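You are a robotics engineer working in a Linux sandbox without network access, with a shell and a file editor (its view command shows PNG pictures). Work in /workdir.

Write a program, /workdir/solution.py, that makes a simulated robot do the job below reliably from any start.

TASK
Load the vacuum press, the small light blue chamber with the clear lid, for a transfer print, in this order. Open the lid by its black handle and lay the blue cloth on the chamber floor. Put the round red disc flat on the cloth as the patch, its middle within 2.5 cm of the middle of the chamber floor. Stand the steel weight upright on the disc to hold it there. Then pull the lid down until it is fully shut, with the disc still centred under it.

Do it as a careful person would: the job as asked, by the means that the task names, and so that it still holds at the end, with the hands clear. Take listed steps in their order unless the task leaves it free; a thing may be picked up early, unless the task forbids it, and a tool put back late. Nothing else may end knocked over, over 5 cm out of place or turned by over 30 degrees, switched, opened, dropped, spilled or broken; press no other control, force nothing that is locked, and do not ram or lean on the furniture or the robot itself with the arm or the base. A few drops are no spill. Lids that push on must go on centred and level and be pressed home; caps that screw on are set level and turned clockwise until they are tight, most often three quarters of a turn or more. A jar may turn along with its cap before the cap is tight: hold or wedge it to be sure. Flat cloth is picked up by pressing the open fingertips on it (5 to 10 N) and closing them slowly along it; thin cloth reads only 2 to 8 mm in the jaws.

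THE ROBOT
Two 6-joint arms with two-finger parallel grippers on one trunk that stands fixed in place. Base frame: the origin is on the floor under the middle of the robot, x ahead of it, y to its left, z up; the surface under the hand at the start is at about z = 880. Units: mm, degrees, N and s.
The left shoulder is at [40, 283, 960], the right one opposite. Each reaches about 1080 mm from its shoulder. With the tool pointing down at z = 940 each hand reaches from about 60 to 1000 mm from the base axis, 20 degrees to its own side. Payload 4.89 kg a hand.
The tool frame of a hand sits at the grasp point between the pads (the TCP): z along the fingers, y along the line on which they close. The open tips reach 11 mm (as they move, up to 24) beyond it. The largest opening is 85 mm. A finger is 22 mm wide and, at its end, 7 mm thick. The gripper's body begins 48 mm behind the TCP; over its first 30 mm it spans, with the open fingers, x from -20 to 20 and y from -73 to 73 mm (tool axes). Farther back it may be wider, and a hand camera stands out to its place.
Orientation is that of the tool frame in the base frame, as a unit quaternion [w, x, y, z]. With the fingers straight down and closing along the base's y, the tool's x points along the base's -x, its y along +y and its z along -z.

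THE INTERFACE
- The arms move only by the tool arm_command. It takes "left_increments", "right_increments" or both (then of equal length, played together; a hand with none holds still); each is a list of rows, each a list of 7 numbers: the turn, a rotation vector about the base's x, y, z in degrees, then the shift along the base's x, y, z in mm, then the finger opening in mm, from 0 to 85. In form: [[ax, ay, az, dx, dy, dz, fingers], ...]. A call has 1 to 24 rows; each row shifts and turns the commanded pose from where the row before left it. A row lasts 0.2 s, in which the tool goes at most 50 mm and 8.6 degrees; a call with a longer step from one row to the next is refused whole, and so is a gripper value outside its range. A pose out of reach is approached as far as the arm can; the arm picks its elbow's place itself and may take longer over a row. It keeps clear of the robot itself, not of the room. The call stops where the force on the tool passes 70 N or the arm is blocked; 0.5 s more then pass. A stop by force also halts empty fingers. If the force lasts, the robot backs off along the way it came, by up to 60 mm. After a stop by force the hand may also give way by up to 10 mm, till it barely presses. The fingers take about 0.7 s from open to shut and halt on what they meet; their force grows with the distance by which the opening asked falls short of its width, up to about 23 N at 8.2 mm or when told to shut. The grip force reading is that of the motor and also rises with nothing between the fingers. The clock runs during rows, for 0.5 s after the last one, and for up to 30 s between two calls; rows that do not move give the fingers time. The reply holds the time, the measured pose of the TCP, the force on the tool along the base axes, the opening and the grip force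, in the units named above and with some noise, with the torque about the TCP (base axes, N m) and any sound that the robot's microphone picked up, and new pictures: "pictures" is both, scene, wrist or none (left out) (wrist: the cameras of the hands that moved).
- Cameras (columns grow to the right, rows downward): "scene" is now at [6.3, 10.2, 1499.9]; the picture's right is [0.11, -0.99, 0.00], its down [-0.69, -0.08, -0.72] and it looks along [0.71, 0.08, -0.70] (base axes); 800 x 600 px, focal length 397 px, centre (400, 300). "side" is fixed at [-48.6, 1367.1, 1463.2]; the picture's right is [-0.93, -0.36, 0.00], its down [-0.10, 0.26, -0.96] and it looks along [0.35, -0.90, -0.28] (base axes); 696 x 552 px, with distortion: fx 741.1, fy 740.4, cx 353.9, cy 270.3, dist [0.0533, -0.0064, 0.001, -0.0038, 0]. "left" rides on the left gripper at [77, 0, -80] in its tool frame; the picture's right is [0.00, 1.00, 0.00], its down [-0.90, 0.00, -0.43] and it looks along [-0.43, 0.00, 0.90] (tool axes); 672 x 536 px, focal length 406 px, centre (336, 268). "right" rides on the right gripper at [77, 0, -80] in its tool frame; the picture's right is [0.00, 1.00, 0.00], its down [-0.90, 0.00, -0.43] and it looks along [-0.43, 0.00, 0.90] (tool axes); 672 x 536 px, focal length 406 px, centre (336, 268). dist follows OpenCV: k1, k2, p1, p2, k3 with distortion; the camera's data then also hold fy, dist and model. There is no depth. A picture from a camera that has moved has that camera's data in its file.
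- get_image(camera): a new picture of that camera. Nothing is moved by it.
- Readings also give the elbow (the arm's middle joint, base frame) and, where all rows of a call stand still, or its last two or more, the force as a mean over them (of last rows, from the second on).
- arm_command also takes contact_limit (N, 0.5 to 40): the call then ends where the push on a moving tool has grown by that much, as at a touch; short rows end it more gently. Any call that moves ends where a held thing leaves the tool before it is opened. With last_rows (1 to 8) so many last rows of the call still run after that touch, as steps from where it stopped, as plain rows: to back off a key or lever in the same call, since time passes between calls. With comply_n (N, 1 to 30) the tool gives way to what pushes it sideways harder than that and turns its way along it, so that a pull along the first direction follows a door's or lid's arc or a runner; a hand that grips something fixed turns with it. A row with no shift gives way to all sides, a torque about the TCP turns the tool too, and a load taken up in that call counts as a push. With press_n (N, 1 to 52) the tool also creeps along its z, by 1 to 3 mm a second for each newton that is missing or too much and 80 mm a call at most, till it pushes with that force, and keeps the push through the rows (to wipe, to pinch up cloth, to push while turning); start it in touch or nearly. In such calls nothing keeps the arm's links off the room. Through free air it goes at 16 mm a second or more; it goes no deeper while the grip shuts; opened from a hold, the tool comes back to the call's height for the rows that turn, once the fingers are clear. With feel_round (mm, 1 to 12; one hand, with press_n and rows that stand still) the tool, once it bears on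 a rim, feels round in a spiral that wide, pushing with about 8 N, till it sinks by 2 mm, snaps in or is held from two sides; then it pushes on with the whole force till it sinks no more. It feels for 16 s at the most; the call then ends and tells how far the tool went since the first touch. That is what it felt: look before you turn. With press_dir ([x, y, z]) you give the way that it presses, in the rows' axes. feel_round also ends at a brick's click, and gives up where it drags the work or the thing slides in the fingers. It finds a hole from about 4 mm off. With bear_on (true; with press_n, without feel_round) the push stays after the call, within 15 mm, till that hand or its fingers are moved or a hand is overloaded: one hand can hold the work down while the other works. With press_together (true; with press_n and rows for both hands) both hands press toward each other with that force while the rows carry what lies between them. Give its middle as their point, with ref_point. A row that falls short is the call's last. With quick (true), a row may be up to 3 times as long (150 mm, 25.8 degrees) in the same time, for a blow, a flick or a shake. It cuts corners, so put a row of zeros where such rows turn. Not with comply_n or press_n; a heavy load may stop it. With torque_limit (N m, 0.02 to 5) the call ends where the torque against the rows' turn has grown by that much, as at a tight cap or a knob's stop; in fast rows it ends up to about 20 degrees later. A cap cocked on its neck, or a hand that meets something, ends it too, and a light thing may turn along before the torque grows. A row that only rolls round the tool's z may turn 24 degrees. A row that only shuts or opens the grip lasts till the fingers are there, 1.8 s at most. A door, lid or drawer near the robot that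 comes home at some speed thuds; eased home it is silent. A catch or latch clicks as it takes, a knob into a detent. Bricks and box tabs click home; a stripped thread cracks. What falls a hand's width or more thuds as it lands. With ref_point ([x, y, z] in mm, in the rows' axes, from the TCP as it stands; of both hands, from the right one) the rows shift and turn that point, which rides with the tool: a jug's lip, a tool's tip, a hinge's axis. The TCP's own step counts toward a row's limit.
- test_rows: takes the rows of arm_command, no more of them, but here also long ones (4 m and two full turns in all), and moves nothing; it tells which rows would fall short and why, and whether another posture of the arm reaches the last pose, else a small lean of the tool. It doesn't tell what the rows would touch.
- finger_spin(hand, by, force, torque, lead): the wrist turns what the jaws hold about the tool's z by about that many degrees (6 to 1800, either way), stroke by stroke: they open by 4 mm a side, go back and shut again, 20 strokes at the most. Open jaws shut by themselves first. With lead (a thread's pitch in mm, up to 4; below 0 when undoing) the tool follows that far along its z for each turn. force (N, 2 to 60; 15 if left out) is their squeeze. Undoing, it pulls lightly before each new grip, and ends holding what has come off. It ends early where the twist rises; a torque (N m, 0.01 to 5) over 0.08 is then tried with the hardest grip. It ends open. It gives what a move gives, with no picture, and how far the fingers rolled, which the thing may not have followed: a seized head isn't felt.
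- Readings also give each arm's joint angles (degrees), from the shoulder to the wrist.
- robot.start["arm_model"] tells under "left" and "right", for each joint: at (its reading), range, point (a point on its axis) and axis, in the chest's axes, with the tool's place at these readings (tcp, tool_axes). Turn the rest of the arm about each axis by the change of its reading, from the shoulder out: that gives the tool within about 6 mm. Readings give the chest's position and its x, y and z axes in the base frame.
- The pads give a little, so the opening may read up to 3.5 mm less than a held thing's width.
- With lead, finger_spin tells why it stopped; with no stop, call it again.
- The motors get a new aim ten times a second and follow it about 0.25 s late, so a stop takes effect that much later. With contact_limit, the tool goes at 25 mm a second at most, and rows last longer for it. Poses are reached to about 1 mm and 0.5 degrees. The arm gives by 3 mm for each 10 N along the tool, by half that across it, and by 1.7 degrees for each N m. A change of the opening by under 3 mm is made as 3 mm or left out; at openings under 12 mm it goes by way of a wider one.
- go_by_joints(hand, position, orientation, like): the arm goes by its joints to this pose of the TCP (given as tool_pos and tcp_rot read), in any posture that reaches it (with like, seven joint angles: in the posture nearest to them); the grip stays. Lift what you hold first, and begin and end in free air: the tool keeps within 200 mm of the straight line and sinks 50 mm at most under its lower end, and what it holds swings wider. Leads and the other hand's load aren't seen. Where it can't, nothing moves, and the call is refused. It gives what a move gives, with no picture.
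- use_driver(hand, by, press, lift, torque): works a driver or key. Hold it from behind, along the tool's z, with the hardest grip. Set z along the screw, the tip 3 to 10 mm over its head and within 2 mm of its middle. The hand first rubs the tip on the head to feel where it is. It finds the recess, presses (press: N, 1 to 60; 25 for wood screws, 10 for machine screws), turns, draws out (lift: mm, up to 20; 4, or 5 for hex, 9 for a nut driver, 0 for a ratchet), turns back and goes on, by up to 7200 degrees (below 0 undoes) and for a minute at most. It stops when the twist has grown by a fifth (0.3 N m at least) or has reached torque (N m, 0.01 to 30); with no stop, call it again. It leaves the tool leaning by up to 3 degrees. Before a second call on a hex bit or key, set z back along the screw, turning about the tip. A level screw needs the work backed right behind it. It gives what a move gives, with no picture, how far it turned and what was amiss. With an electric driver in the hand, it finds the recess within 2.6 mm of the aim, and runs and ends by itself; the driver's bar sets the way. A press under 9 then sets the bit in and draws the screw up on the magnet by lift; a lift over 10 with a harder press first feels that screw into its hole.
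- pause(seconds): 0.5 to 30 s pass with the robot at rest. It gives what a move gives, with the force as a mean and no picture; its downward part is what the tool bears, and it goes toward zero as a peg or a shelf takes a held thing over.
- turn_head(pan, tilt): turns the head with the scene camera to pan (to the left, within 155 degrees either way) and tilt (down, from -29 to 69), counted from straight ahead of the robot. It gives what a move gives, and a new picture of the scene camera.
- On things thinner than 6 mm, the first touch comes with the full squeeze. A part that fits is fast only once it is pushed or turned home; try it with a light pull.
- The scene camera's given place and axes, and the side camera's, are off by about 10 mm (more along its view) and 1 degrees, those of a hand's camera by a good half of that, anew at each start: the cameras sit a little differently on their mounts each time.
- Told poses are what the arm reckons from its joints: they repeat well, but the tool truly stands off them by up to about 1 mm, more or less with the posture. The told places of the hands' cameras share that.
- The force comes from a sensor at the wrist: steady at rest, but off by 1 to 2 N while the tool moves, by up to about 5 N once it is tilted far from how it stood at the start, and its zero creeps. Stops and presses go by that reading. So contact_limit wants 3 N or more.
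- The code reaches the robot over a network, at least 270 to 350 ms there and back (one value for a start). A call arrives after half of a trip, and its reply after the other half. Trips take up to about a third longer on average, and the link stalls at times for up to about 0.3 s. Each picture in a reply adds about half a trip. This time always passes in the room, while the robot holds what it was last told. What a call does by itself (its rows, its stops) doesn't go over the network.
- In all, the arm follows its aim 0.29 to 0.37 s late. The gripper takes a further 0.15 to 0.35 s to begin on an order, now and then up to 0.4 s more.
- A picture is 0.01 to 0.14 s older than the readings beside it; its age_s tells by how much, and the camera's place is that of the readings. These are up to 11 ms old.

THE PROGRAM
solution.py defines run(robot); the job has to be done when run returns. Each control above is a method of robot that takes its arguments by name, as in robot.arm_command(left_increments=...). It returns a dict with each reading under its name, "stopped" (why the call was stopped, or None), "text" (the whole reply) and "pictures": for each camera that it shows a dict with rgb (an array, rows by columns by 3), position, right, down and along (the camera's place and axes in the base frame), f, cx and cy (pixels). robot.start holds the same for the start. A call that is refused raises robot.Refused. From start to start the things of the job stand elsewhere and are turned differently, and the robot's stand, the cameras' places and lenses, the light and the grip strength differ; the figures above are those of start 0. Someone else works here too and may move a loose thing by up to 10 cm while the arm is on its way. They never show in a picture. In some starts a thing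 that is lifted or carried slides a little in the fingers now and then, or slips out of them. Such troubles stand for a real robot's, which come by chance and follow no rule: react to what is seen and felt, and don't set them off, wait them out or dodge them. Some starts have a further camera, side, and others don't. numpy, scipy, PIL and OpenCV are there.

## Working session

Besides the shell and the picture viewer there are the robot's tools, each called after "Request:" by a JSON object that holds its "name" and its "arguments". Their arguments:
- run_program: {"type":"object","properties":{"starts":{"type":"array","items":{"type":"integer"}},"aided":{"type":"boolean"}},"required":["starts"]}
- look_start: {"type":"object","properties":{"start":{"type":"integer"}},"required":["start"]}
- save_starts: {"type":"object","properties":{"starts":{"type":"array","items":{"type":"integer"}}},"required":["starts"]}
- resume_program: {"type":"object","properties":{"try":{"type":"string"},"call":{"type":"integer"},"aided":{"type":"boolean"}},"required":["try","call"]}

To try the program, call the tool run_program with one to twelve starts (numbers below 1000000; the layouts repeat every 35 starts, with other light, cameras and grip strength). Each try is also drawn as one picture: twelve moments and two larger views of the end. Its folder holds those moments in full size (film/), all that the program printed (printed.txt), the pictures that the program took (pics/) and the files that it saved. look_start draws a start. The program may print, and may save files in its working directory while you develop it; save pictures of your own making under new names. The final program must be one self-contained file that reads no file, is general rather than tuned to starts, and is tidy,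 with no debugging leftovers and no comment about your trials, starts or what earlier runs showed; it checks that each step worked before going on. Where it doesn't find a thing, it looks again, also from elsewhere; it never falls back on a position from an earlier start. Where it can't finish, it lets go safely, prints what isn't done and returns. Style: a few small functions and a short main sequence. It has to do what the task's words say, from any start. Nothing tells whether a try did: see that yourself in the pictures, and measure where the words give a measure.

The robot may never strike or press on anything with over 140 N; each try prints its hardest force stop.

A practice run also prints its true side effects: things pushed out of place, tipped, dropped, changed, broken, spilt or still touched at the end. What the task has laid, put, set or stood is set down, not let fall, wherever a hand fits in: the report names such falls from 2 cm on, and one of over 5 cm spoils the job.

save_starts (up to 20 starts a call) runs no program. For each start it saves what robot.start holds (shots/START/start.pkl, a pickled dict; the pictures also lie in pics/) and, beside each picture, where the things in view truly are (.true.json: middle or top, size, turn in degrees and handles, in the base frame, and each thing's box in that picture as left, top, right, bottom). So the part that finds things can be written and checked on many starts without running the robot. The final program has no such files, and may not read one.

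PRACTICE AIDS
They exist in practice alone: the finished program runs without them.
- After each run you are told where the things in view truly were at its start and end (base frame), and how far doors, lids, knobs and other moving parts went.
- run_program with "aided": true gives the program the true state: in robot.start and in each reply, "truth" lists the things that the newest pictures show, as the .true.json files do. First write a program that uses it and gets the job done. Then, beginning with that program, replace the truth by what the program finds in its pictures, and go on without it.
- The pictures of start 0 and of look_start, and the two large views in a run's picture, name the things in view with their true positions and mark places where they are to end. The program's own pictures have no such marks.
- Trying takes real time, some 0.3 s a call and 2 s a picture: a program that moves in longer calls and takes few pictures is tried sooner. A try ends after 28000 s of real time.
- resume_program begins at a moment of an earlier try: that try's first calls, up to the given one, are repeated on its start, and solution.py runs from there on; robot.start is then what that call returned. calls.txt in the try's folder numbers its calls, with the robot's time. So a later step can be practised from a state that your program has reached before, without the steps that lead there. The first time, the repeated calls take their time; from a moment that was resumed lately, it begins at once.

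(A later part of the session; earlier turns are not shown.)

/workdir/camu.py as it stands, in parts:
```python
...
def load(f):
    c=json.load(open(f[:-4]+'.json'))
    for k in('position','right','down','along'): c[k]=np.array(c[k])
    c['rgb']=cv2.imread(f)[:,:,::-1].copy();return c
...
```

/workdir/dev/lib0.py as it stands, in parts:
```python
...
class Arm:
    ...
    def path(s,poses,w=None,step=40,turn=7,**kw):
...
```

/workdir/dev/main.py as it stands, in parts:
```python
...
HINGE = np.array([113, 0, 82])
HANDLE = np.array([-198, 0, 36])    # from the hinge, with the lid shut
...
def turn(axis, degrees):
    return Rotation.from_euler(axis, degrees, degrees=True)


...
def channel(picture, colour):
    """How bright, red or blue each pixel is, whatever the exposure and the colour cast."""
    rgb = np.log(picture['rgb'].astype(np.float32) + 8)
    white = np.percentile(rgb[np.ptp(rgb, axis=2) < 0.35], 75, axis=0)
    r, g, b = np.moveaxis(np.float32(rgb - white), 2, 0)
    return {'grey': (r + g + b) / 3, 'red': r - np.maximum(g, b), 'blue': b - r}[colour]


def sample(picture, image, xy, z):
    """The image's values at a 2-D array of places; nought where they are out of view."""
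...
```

Request:
{"name": "run_program", "arguments": {"starts": [3,28], "aided": true}}

```text
start 3: the program ran to its end; ended at 129 s after 77 calls; force stops 0; side effects: none; picture: runs/017_start3/film.png
truly, at the start (base frame, mm): vacuum chamber lid middle [616.0, 207.0, 975.0], turned to -0.0 degrees (shut 0.0, open 100.0); lens cloth middle [387.0, 212.0, 881.0], its own corners [[494.0, 115.0, 884.0], [486.0, 313.0, 881.0], [287.0, 305.0, 881.0], [296.0, 109.0, 882.0]], 100% lying open; vacuum chamber floor top [618.0, 207.0, 900.0], turned -90.0 degrees; metal disc middle [313.0, -5.0, 884.0], turned 79.0 degrees; test weight middle [516.0, 369.0, 908.0], turned 126.0 degrees; vent valve middle [618.0, 20.0, 1072.0], turned to 0.0 degrees (shut 0.0, open 90.0); curing oven door middle [511.0, -320.0, 1032.0], turned to 0.0 degrees (shut 0.0, open 115.0); vacuum pump switch middle [487.0, 20.0, 925.0], turned to 0.0 degrees (shut 0.0, open 90.0)
truly, at the end (base frame, mm): vacuum chamber lid middle [616.0, 207.0, 975.0], turned to -0.0 degrees (shut 0.0, open 100.0); lens cloth middle [387.0, 212.0, 881.0], its own corners [[494.0, 115.0, 884.0], [486.0, 313.0, 881.0], [287.0, 305.0, 881.0], [296.0, 109.0, 882.0]], 100% lying open; vacuum chamber floor top [618.0, 207.0, 900.0], turned -90.0 degrees; metal disc middle [357.0, -1.0, 884.0], turned 81.0 degrees; test weight middle [516.0, 369.0, 908.0], turned 126.0 degrees; vacuum pump switch middle [487.0, 20.0, 925.0], turned to 0.0 degrees (shut 0.0, open 90.0); vent valve middle [618.0, 20.0, 1072.0], turned to 0.0 degrees (shut 0.0, open 90.0); curing oven door middle [511.0, -320.0, 1032.0], turned to 0.0 degrees (shut 0.0, open 115.0); torque arm middle [568.0,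 649.0, 986.0], turned to -0.0 degrees (shut 0.0, open 25.0)
truly, parts that move: vacuum chamber lid turns from 0 (shut) to 100 (open) degrees: -0 at the start, -0 to -0 on the way, -0 at the end; vent valve turns from 0 (shut) to 90 (open) degrees: 0 at the start, 0 to 0 on the way, 0 at the end; curing oven door turns from 0 (shut) to 115 (open) degrees: 0 at the start, 0 to 0 on the way, 0 at the end; vacuum pump switch turns from 0 (shut) to 90 (open) degrees: 0 at the start, 0 to 0 on the way, 0 at the end; torque arm turns from 0 (shut) to 25 (open) degrees: -0 at the start, -0 to -0 on the way, -0 at the end; oven temperature dial turns from 0 (shut) to 120 (open) degrees: 0 at the start, 0 to 0 on the way, 0 at the end; curing oven power switch turns from 0 (shut) to 90 (open) degrees: 0 at the start, 0 to 0 on the way, 0 at the end
w49.3/30.0 J[ 39  11 115 126  90  40] {'contact_limit': 3} stopped in row 10 (right hand): the force on the tool changed by as much as was asked; the commanded pose now lies on the row's line, as far along as the tool got 
  #49 t104 r n1 [-259.8 -208.8    3.2] F[-0.2  0.3  0.3] w64.4/0.1 J[ 39  11 115 126  90  40]   
  #50 t105 r n4 [-260.3 -208.9   72.9] F[-0.2  0.1 -0.6] w64.4/0.1 J[ 39   6 110 116  90  40]   
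     set_down  0.977777777777824 
SET 0.977777777777824
  #51 t109 r n13 [-229.2 -400.4  400.3] F[-0.3  0.   0.4] w85.1/0.1 J[ 15 -11  76  65  90  15]   
  #53 img scene lid -0.0 C[-231.9    4.4  -19. ] [[-125, -92, -16], [-133, 106, -19], [-332, 97, -19], [-323, -99, -18]] top-16.0 o1.0 F[-0.9  0.1  0. ] D[-262.2 -208.7  -16. ] t0 W[-103.3  161.8    8. ] t0
     see_round disc [-262. -210.  -20.] {'score': 0.85}
  #54 t115 r n12 [-262.8 -209.9  160.2] F[ 0.1 -0.1  0.1] w85.1/0.0 J[ 40   1 101 102  90  40]   
  #55 img right lid -0.0 C[-231.9    4.4  -19. ] [[-125, -92, -16], [-133, 106, -19], [-332, 97, -19], [-323, -99, -18]] top-16.0 o1.0 F[-0.9  0.1  0. ] D[-262.2 -208.7  -16. ] t0 W[-103.3  161.8    8. ] t0
     see_round disc [-261. -208.  -20.] {'score': 0.86}
     reach (50, 0) [-261.  -208.     2.2] [-100.    0.   -0.] 61
  #56 t117 r n5 [-261.  -208.2  132.2] F[-0.2  0.4  0.5] w85.1/0.1 J[ 40   3 104 106  90  40]   
  #57 t119 r n3 [-261.  -207.7   22. ] F[-0.3  0.1  0.5] w85.1/0.0 J[ 40   9 114 123  90  40]   
  #58 img right lid -0.0 C[-231.9    4.4  -19. ] [[-125, -92, -16], [-133, 106, -19], [-332, 97, -19], [-323, -99, -18]] top-16.0 o1.0 F[-0.9  0.1  0. ] D[-262.2 -208.7  -16. ] t0 W[-103.3  161.8    8. ] t0
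     see_round disc [-260. -207.  -20.] {'score': 0.87}
  #59 t121 r n1 [-260.1 -207.3   18. ] F[-0.1  0.1  0.5] w72.5/0.0 J[ 40  10 114 124  90  40]   
  #60 t123 r n4 [-259.6 -206.5    2.7] F[0.  0.4 0.4] w72.5/0.1 J[ 40  11 115 126  90  40] {'contact_limit': 6}  
  #61 t126 r n1 [-259.7 -206.5    2.8] F[-0.1  0.5  0.4] w49.3/28.6 J[ 40  11 115 126  90  40]   
   REL [ -2.6  -0.2 -18.8] 0 49.3
  #62 t127 r n1 [-260.3 -207.6   32. ] F[0.1 0.1 0.1] w48.4/1.7 J[ 40   9 113 122  90  40]   
   REL [ -1.   -1.1 -48. ] 0 48.4
  #63 t129 r n1 [-260.3 -207.3   37.3] F[ 0.2  0.2 -0.3] w0.0/21.7 J[ 40   8 113 121  90  40]  stopped in row 1 (right hand): the held thing left the tool; the commanded pose is now the measured one 
TROUBLE stopped in row 1 (right hand): the held thing left the tool; the commanded pose is now the measured one

start 28: the program ran to its end; ended at 173 s after 109 calls; force stops 0; side effects: none; picture: runs/017_start28/film.png
truly, at the start (base frame, mm): vacuum chamber lid middle [566.0, 158.0, 975.0], turned to -0.0 degrees (shut 0.0, open 100.0); lens cloth middle [337.0, 162.0, 881.0], its own corners [[444.0, 66.0, 884.0], [436.0, 263.0, 881.0], [237.0, 255.0, 881.0], [246.0, 59.0, 882.0]], 100% lying open; vacuum chamber floor top [568.0, 158.0, 900.0], turned -90.0 degrees; metal disc middle [361.0, -279.0, 884.0], turned -88.0 degrees; test weight middle [437.0, 585.0, 908.0], turned 141.0 degrees; vent valve middle [568.0, -30.0, 1072.0], turned to 0.0 degrees (shut 0.0, open 90.0); curing oven door middle [462.0, -370.0, 1032.0], turned to 0.0 degrees (shut 0.0, open 115.0); vacuum pump switch middle [437.0, -30.0, 925.0], turned to 0.0 degrees (shut 0.0, open 90.0)
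truly, at the end (base frame, mm): vacuum chamber lid middle [566.0, 158.0, 975.0], turned to -0.0 degrees (shut 0.0, open 100.0); lens cloth middle [337.0, 162.0, 881.0], its own corners [[444.0, 66.0, 884.0], [436.0, 263.0, 881.0], [237.0, 255.0, 881.0], [246.0, 59.0, 882.0]], 100% lying open; vacuum chamber floor top [568.0, 158.0, 900.0], turned -90.0 degrees; metal disc middle [309.0, -270.0, 884.0], turned -86.0 degrees; test weight middle [437.0, 585.0, 908.0], turned 141.0 degrees; curing oven door middle [462.0, -370.0, 1032.0], turned to 0.0 degrees (shut 0.0, open 115.0); vacuum pump switch middle [437.0, -30.0, 925.0], turned to 0.0 degrees (shut 0.0, open 90.0); curing oven power switch middle [437.0, -570.0, 950.0], turned to 0.0 degrees (shut 0.0, open 90.0); oven temperature dial middle [437.0, -570.0, 1050.0], turned to 0.0 degrees (shut 0.0, open 120.0); vent valve middle [568.0, -30.0, 1072.0], turned to 0.0 degrees (shut 0.0, open 90.0); torque arm middle [518.0, 599.0, 986.0], turned to -0.0 degrees (shut 0.0, open 25.0); resin drawer middle [450.0, -590.0, 722.0], slid to 0.0 (shut 0.0, open 382.0)
truly, parts that move: vacuum chamber lid turns from 0 (shut) to 100 (open) degrees: -0 at the start, -0 to -0 on the way, -0 at the end; vent valve turns from 0 (shut) to 90 (open) degrees: 0 at the start, 0 to 0 on the way, 0 at the end; curing oven door turns from 0 (shut) to 115 (open) degrees: 0 at the start, 0 to 0 on the way, 0 at the end; vacuum pump switch turns from 0 (shut) to 90 (open) degrees: 0 at the start, 0 to 0 on the way, 0 at the end; torque arm turns from 0 (shut) to 25 (open) degrees: -0 at the start, -0 to -0 on the way, -0 at the end; oven temperature dial turns from 0 (shut) to 120 (open) degrees: 0 at the start, 0 to 0 on the way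, 0 at the end; curing oven power switch turns from 0 (shut) to 90 (open) degrees: 0 at the start, 0 to 0 on the way, 0 at the end; resin drawer slides from 0 (shut) to 382 (open) mm: 0 at the start, 0 to 0 on the way, 0 at the end
  -0.] 80
  #65 t138 r n5 [-258.6 -429.5  132.2] F[-0.1  0.7  0.4] w85.2/0.0 J[  4 -33 129  96  90   4]   
  #66 t140 r n3 [-258.4 -430.8   22.2] F[ 0.  -0.4  0.5] w85.2/0.0 J[  3 -27 143 116  90   4]   
  #67 img right lid -0.0 C[-232.4    1.6  -19. ] [[-125, -94, -16], [-133, 103, -19], [-332, 95, -19], [-323, -101, -18]] top-16.0 o1.0 F[-1.4 -2.3  0. ] D[-258.1 -433.4  -16. ] t0 W[-132.7  424.6    8. ] t0
     see_round disc [-259. -430.  -20.] {'score': 0.85}
  #68 t142 r n1 [-258.5 -430.    18.3] F[-0.2  0.1  0.5] w72.4/0.1 J[  4 -26 144 118  90   4]   
  #69 t144 r n4 [-258.3 -429.8    2.1] F[-0.5  0.3  0.1] w72.4/0.1 J[  4 -24 146 121  90   4] {'contact_limit': 6}  
  #70 t146 r n1 [-258.4 -429.7    2.4] F[0.  0.2 0.5] w50.1/34.7 J[  4 -24 146 121  90   4]   
   REL [  0.3   0.3 -18.4] 0 50.1
  #71 t148 r n1 [-259.6 -429.9   32.4] F[-0.4  0.5 -0.1] w50.1/35.2 J[  4 -28 142 114  90   4]   
   REL [ -0.5  -0.5 -18.4] 0 50.1
  #72 t150 r n1 [-260.1 -430.2   51.8] F[-0.7  0.7 -0.4] w50.1/34.8 J[  4 -29 140 110  90   4]   
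   REL [  0.   -0.2 -17.8] 0 50.1
  #73 t152 r n2 [-259.9 -430.2   82.5] F[-0.1  0.  -0.5] w50.1/34.7 J[  4 -32 136 105  90   4]   
   REL [ -0.2  -0.2 -18.5] 1 50.1
  #74 t154 r n1 [-259.7 -430.1  112.4] F[-0.1  0.3 -0.6] w50.1/34.6 J[  3 -33 132  99  90   3]   
   REL [ -0.4   0.7 -18.4] 0 50.1
  #75 t156 r n4 [-260.8 -530.   111.8] F[-0.3  0.4 -0.6] w50.1/34.3 J[-21 -41 135  94  90 -21]   
   REL [ -0.2   0.6 -18.8] 0 50.1
  #76 t159 r n4 [-259.9 -429.7  112.6] F[-0.2 -0.1 -0.5] w50.1/34.4 J[  4 -32 132 100  90   5]   
   REL [ -0.2   0.3 -18.6] 0 50.1
  #77 t161 r n4 [-259.3 -530.6  111.7] F[-0.6 -0.1 -0.5] w50.1/35.2 J[-20 -40 135  94  90 -21]   
   REL [  0.3   0.2 -18.7] 0 50.1
  #78 t164 r n4 [-260.8 -429.1  112.3] F[-0.2 -0.2 -0.1] w50.1/35.2 J[  4 -33 132  99  90   4]   
   REL [ -0.3  -0.3 -18.3] 0 50.1
  #79 t166 r n5 [-259.8 -430.1   24.3] F[-0.3  0.  -0.4] w50.1/35.0 J[  4 -27 143 116  90   3]   
  #80 t169 r n14 [-259.3 -430.1    2.3] F[-0.2 -0.1  1.1] w50.1/35.0 J[  4 -25 146 121  90   3] {'contact_limit': 3} stopped in row 12 (right hand): the force on the tool changed by as much as was asked; the commanded pose now lies on the row's line, as far along as the tool got 
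  #81 t171 r n1 [-259.4 -430.1    2.3] F[-0.2  0.   0.4] w64.4/0.0 J[  4 -25 146 121  90   3]   
  #82 t173 r n4 [-259.2 -430.    72.7] F[-0.2 -0.2  0.1] w64.4/0.1 J[  4 -31 137 106  90   4]   
     set_down  0.07777777777773354 
SET 0.07777777777773354
```

```bash
cd /workdir; for s in 3 28; do grep -E "REL|SET|TROU" runs/017_start$s/printed.txt | cut -c1-150; echo; done
```

```text
   REL [ -2.   -0.  -17.9] 0 49.6
   REL [ -2.4  -0.2 -17.4] 0 49.6
   REL [ -2.5   0.4 -68.7] 0 49.6
TROUBLE stopped in row 1 (right hand): the held thing left the tool; the commanded pose is now the measured one
   REL [ -2.3   0.1 -19. ] 0 49.3
   REL [ -2.6   0.3 -19.1] 1 49.3
   REL [ -2.1  -0.5 -19.3] 0 49.3
   REL [ -2.1   0.4 -18.2] 1 49.3
   REL [ -1.8  -0.2 -19. ] 0 49.3
   REL [ -1.9  -0.2 -19.2] 0 49.3
   REL [ -2.3  -0.3 -18.5] 1 49.3
   REL [ -2.4   0.2 -18.6] 1 49.3
   REL [ -2.    0.4 -19.2] 1 49.3
SET 0.977777777777824
   REL [ -2.6  -0.2 -18.8] 0 49.3
   REL [ -1.   -1.1 -48. ] 0 48.4
TROUBLE stopped in row 1 (right hand): the held thing left the tool; the commanded pose is now the measured one

   REL [  0.2  -0.4 -18.7] 0 50.1
   REL [  0.6   0.5 -18.5] 0 50.1
   REL [  0.7   0.  -18.1] 0 50.1
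   REL [  0.9   0.5 -18.6] 0 50.1
   REL [  1.    0.1 -18.4] 0 50.1
   REL [  0.4   0.4 -18.3] 0 50.1
   REL [  0.8  -0.2 -17.9] 0 50.1
   REL [  1.2  -0.2 -18.7] 0 50.1
   REL [  0.4   0.6 -18.5] 0 50.1
SET 0.17777777777775627
   REL [  1.   -0.3 -18.7] 0 50.1
   REL [  1.1  -0.5 -18.9] 1 50.1
   REL [  0.6   0.4 -19.3] 0 50.1
   REL [  1.3   0.6 -18.7] 0 50.1
   REL [  0.9   0.4 -18.6] 0 50.1
   REL [  1.3  -0.3 -19. ] 0 50.1
   REL [  1.4  -0.1 -18.8] 1 50.1
   REL [  1.1   0.1 -19.1] 0 50.1
   REL [  1.3  -0.5 -19. ] 0 50.1
SET 0.5777777777777335
   REL [  0.3   0.3 -18.4] 0 50.1
   REL [ -0.5  -0.5 -18.4] 0 50.1
   REL [  0.   -0.2 -17.8] 0 50.1
   REL [ -0.2  -0.2 -18.5] 1 50.1
   REL [ -0.4   0.7 -18.4] 0 50.1
   REL [ -0.2   0.6 -18.8] 0 50.1
   REL [ -0.2   0.3 -18.6] 0 50.1
   REL [  0.3   0.2 -18.7] 0 50.1
   REL [ -0.3  -0.3 -18.3] 0 50.1
SET 0.07777777777773354
```

View /workdir/v/a.png

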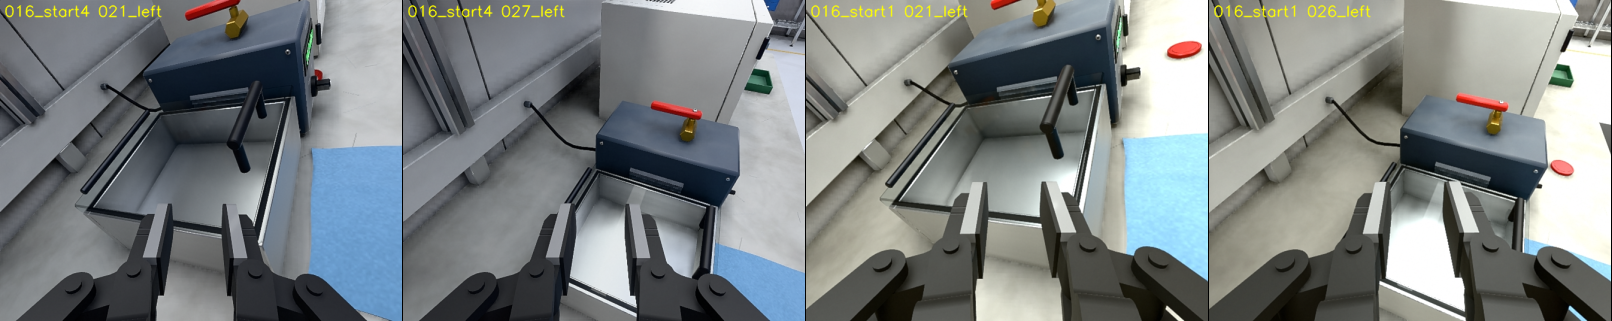

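```bash
cd /workdir && sed -n '/== lay_disc/,/== shut_lid/p' runs/016_start9/printed.txt | sed -E 's/ lid .* C\[.*o[0-9.]+ F\[[^]]*\]//; s/stopped in row.*/STOP/; s/ J\[[^]]*\]//' | cut -c1-150 | head -60
cat > dev/off.py <<'E'
import sys,re,glob,json,cv2,numpy as np
sys.path.insert(0,'/workdir/dev')
from main import *
from numpy import array
np.set_printoptions(precision=2,suppress=True,linewidth=200)
def runpics(d):
    t=open(d+'/printed.txt').read()
    m=re.search(r"\n +\[([^\]]*)\] \[([^\]]*)\] (\{'right.*\})",t)
    o=np.array(m[1].split(),float);R=Rotation.from_rotvec(np.array(m[2].split(),float),degrees=True).inv();me=eval(m[3])
    out={}
    for f in sorted(glob.glob(d+'/pics/*.png')):
        cam=f[:-4].split('_')[-1]
        if cam=='side':continue
        c=json.load(open(f[:-4]+'.json'));c['rgb']=cv2.imread(f)[...,::-1].copy()
        c['axes']=R.apply([c[k] for k in('right','down','along')]);c['position']=R.apply(c['position']-o)+me[cam]@c['axes'];c['cam']=cam
        out[f]=c
    return out
E
cat > dev/lidtest.py <<'E'
from off import *
def scores(picture):
    angles=np.arange(-3,102,.25)
    parts=[(np.c_[0*np.arange(12),np.linspace(-44,44,12),0*np.arange(12)],[0,1,0],9)]
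    for y in(37,-37): parts.append((np.c_[[0]*6,[y]*6,np.linspace(-14,-32,6)],[0,0,1],8))
    grey=channel(picture,'grey');S=[]
    T=turn('y',angles[:,None]).as_matrix()
    for pts,d,w in parts:
        P=HINGE+np.einsum('aij,nj->ani',T,pts+HANDLE);D=(T@d)[:,None]
        ac=np.cross(P-picture['position'],D);ac*=w/np.linalg.norm(ac,axis=2,keepdims=True)
        l,m,r=(sample(picture,grey,p[...,:2],p[...,2]) for p in(P-ac,P,P+ac))
        S.append(ndimage.gaussian_filter1d(np.clip(np.minimum(l,r)-m,0,1),3,axis=0))
    return angles,S
for d in sorted(glob.glob('/workdir/runs/01[456]_*')):
    for f,c in runpics(d).items():
        if c['cam']=='left' and abs(c['axes'][2][1])>.5 and c['position'][1]>180:
            a,S=scores(c);o=[]
            for s in (S[0].mean(1),S[0][:,6:].mean(1),np.hstack([S[0][:,6:],S[1]]).mean(1),np.hstack(S).mean(1)):
                i=s.argmax();o.append(f"{a[i]:6.2f} {s[i]:.2f} ({s[abs(a-a[i])>5].max():.2f})")
            print(f[14:],*o,sep=' | ')
E
cd dev && python lidtest.py
```

```text
== lay_disc
  #50 t142 l n17 [-229.1  219.3  399.5] F[-0.3  0.3 -0.5] w85.3/0.0   
  #52 img scene D[-171.9 -150.8  -16. ] t0 W[-106.5  212.1    8. ] t0
     see_round disc [-170. -150.  -20.] {'score': 0.87}
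  #53 t147 r n14 [-199.4 -149.4  160.3] F[-0.8  0.3  0. ] w84.7/0.0   
  #54 img right D[-171.9 -150.8  -16. ] t0 W[-106.5  212.1    8. ] t0
     see_round disc [-171. -150.  -20.] {'score': 0.87}
     reach (72, 0) [-171.  -150.    -0.8] [-100.    0.   -0.] 0
== bring_out
     reach (0, 33) [-182.7 -151.    14.1] [-81.  -21.7 -54.5] 24
  #55 t151 r n11 [-251.7 -169.1  123.7] F[-0.5  0.3  0.5] w84.7/0.0   
  #56 t153 r n3 [-195.  -155.1   33.2] F[-0.9  0.2  0.5] w84.7/0.1   
  #57 img right D[-171.9 -150.8  -16. ] t0 W[-106.5  212.1    8. ] t0
     see_round disc [-168. -148.  -20.] {'score': 0.71}
  #58 t155 r n1 [-179.6 -148.6   21.9] F[-1.   0.1  0.6] w0.0/15.0   
  #59 t156 r n1 [-179.6 -148.6   21.9] F[-1.4  0.2  0.6] w0.0/15.6   
  #60 t158 r n6 [-179.7 -148.8   13.7] F[-1.   0.5  1. ] w0.0/15.0 {'contact_limit': 3} STOP
  #61 t161 r n6 [-237.  -148.7   13.5] F[1.6 0.1 6.4] w0.0/10.0 {'press_n': 6, 'press_dir': [0, 0, -1]}  
  #62 t162 r n2 [-238.4 -149.4   50.9] F[-1.   0.2 -0.2] w0.0/15.3   
  #63 t166 r n15 [-230.4 -399.3  400. ] F[-0.7  0.1  0.1] w85.3/0.1   
  #65 img scene D[-229.9 -150.8  -16. ] t0 W[-106.5  212.1    8. ] t0
     see_round disc [-228. -150.  -20.] {'score': 0.85}
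  #66 t172 r n13 [-227.6 -150.   159.8] F[-0.7  0.1 -0.2] w85.3/0.0   
  #67 img right D[-229.9 -150.8  -16. ] t0 W[-106.5  212.1    8. ] t0
     see_round disc [-230. -150.  -20.] {'score': 0.89}
     reach (72, 0) [-230.  -150.    -0.8] [-100.    0.   -0.] 32
     reach (50, 0) [-230.  -150.     2.2] [-100.    0.   -0.] 34
  #68 t174 r n5 [-230.  -149.8  132.3] F[ 0.  -0.1  0.5] w85.3/0.0   
  #69 t176 r n3 [-230.3 -149.9   22. ] F[-0.1 -0.3  0.3] w85.3/0.0   
  #70 img right D[-173.  -197.8  -16. ] t0 W[-106.5  212.1    8. ] t0
     see_round disc None {'score': 0.28}
  #71 t178 r n3 [-229.6 -150.5  132.4] F[-0.4  0.  -0.4] w85.3/0.0   
  #72 t182 r n13 [-230.5 -399.3  400.5] F[-0.3  0.1  0.2] w85.3/0.2   
  #74 img scene D[-173.  -197.8  -16. ] t0 W[-106.5  212.1    8. ] t0
     see_round disc [-170. -196.  -20.] {'score': 0.88}
  #75 t187 r n13 [-200.1 -196.5  159.1] F[-0.4 -0.2  0.3] w85.3/0.1   
  #76 img right D[-173.  -197.8  -16. ] t0 W[-106.5  212.1    8. ] t0
     see_round disc [-172. -197.  -20.] {'score': 0.88}
     reach (72, 0) [-172.  -197.    -0.8] [-100.    0.   -0.] 0
== bring_out
     reach (0, 33) [-183.8 -197.    14.1] [-83.9   0.  -54.5] 18
  #77 t191 r n10 [-253.9 -196.4  123.7] F[-0.8 -0.2  0.3] w85.3/0.0   
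  #78 t192 r n3 [-197.6 -197.5   33.6] F[-1.  -0.3 -0.1] w85.3/0.1   
  #79 img right D[-173.  -197.8  -16. ] t0 W[-106.5  212.1    8. ] t0
     see_round disc [-168. -196.  -20.] {'score': 0.73}
  #80 t195 r n1 [-179.5 -196.1   21.9] F[-1.5 -0.6  0.2] w0.0/16.0   
  #81 t196 r n1 [-179.5 -196.    21.9] F[-1.3 -0.1  0.1] w0.0/16.4   
  #82 t198 r n6 [-179.6 -196.    13.6] F[-1.   0.   1.1] w0.0/16.3 {'contact_limit': 3} STOP
  #83 t200 r n6 [-237.9 -195.4   13.7] F[1.  0.1 5. ] w0.0/10.4 {'press_n': 6, 'press_dir': [0, 0, -1]}  
  #84 t202 r n2 [-238.2 -195.4   51. ] F[-0.8 -0.2 -0.8] w0.0/15.8   
  #85 t206 r n15 [-230.4 -400.4  400.3] F[-0.4  0.  -0.4] w85.3/0.1   
  #87 img scene D[-231.  -196.8  -16. ] t0 W[-106.5  212.1    8. ] t0
     see_round disc [-228. -196.  -20.] {'score': 0.83}
  #88 t211 r n12 [-227.4 -195.9  160.3] F[-0.4 -0.1  0.3] w85.3/0.1   
  #89 img right D[-231.  -196.8  -16. ] t0 W[-106.5  212.1    8. ] t0
     see_round disc [-231. -196.  -20.] {'score': 0.9}
     reach (72, 0) [-231.  -196.    -0.8] [-100.    0.   -0.] 33
     reach (50, 0) [-231.  -196.     2.2] [-100.    0.   -0.] 35
  #90 t214 r n5 [-231.  -195.8  132.3] F[-0.2  0.4  0.2] w85.3/0.1   
  #91 t215 r n3 [-231.5 -196.3   22.4] F[-0.1  0.2  0.4] w85.3/0.1   
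014_start0/pics/020_left.png |  -1.00 0.39 (0.33) |  -1.00 0.74 (0.16) |  -1.00 0.87 (0.39) |  -1.00 0.66 (0.27)
014_start0/pics/033_left.png |  84.00 0.64 (0.18) |  84.00 0.71 (0.36) |  84.25 0.64 (0.34) |  84.25 0.71 (0.25)
015_start0/pics/033_left.png |  84.25 0.63 (0.19) |  84.25 0.69 (0.35) |  84.50 0.77 (0.33) |  84.50 0.78 (0.25)
015_start0/pics/118_left.png |  84.25 0.63 (0.18) |  84.25 0.69 (0.36) |  84.50 0.72 (0.33) |  84.50 0.75 (0.25)
016_start1/pics/021_left.png |  -1.25 0.32 (0.22) |  -1.25 0.62 (0.19) |  -1.25 0.81 (0.48) |  -1.25 0.62 (0.30)
016_start1/pics/026_left.png |  16.50 0.43 (0.24) |  16.50 0.86 (0.32) |  16.50 0.93 (0.42) |  16.50 0.47 (0.28)
016_start2/pics/021_left.png |  -2.25 0.40 (0.27) |  -2.00 0.67 (0.12) |  -2.00 0.83 (0.47) |  -2.00 0.61 (0.27)
016_start2/pics/034_left.png |  84.00 0.66 (0.25) |  83.75 0.71 (0.40) |  83.75 0.85 (0.43) |  83.75 0.81 (0.28)
016_start28/pics/021_left.png |  -3.00 0.44 (0.23) |  -3.00 0.59 (0.15) |  -3.00 0.78 (0.34) |  -3.00 0.46 (0.21)
016_start28/pics/034_left.png |  83.50 0.65 (0.24) |  83.50 0.68 (0.33) |  83.50 0.84 (0.39) |  83.50 0.82 (0.27)
016_start3/pics/021_left.png |  -2.00 0.39 (0.29) |  -2.00 0.64 (0.15) |  -2.00 0.82 (0.46) |  -1.75 0.65 (0.33)
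016_start3/pics/034_left.png |  83.50 0.66 (0.20) |  83.25 0.74 (0.30) |  83.50 0.63 (0.38) |  83.50 0.71 (0.27)
016_start4/pics/021_left.png |  -1.00 0.33 (0.26) |  -0.75 0.63 (0.13) |  -0.75 0.81 (0.37) |  -0.75 0.61 (0.28)
016_start4/pics/027_left.png |  13.25 0.59 (0.51) |  14.25 1.00 (0.66) |  13.75 0.99 (0.83) |  -3.00 0.69 (0.56)
016_start9/pics/020_left.png |  -0.50 0.37 (0.28) |  -0.25 0.69 (0.14) |  -0.25 0.84 (0.36) |  -0.50 0.64 (0.24)
016_start9/pics/033_left.png |  84.50 0.71 (0.19) |  84.50 0.78 (0.38) |  84.75 0.67 (0.41) |  84.50 0.74 (0.30)
016_start9/pics/155_left.png |  84.50 0.69 (0.19) |  84.25 0.76 (0.34) |  84.75 0.69 (0.40) |  84.50 0.74 (0.30)
016_start9/pics/171_left.png |  -0.50 0.39 (0.30) |  -0.25 0.76 (0.13) |  -0.25 0.72 (0.38) |  -0.50 0.57 (0.25)
```

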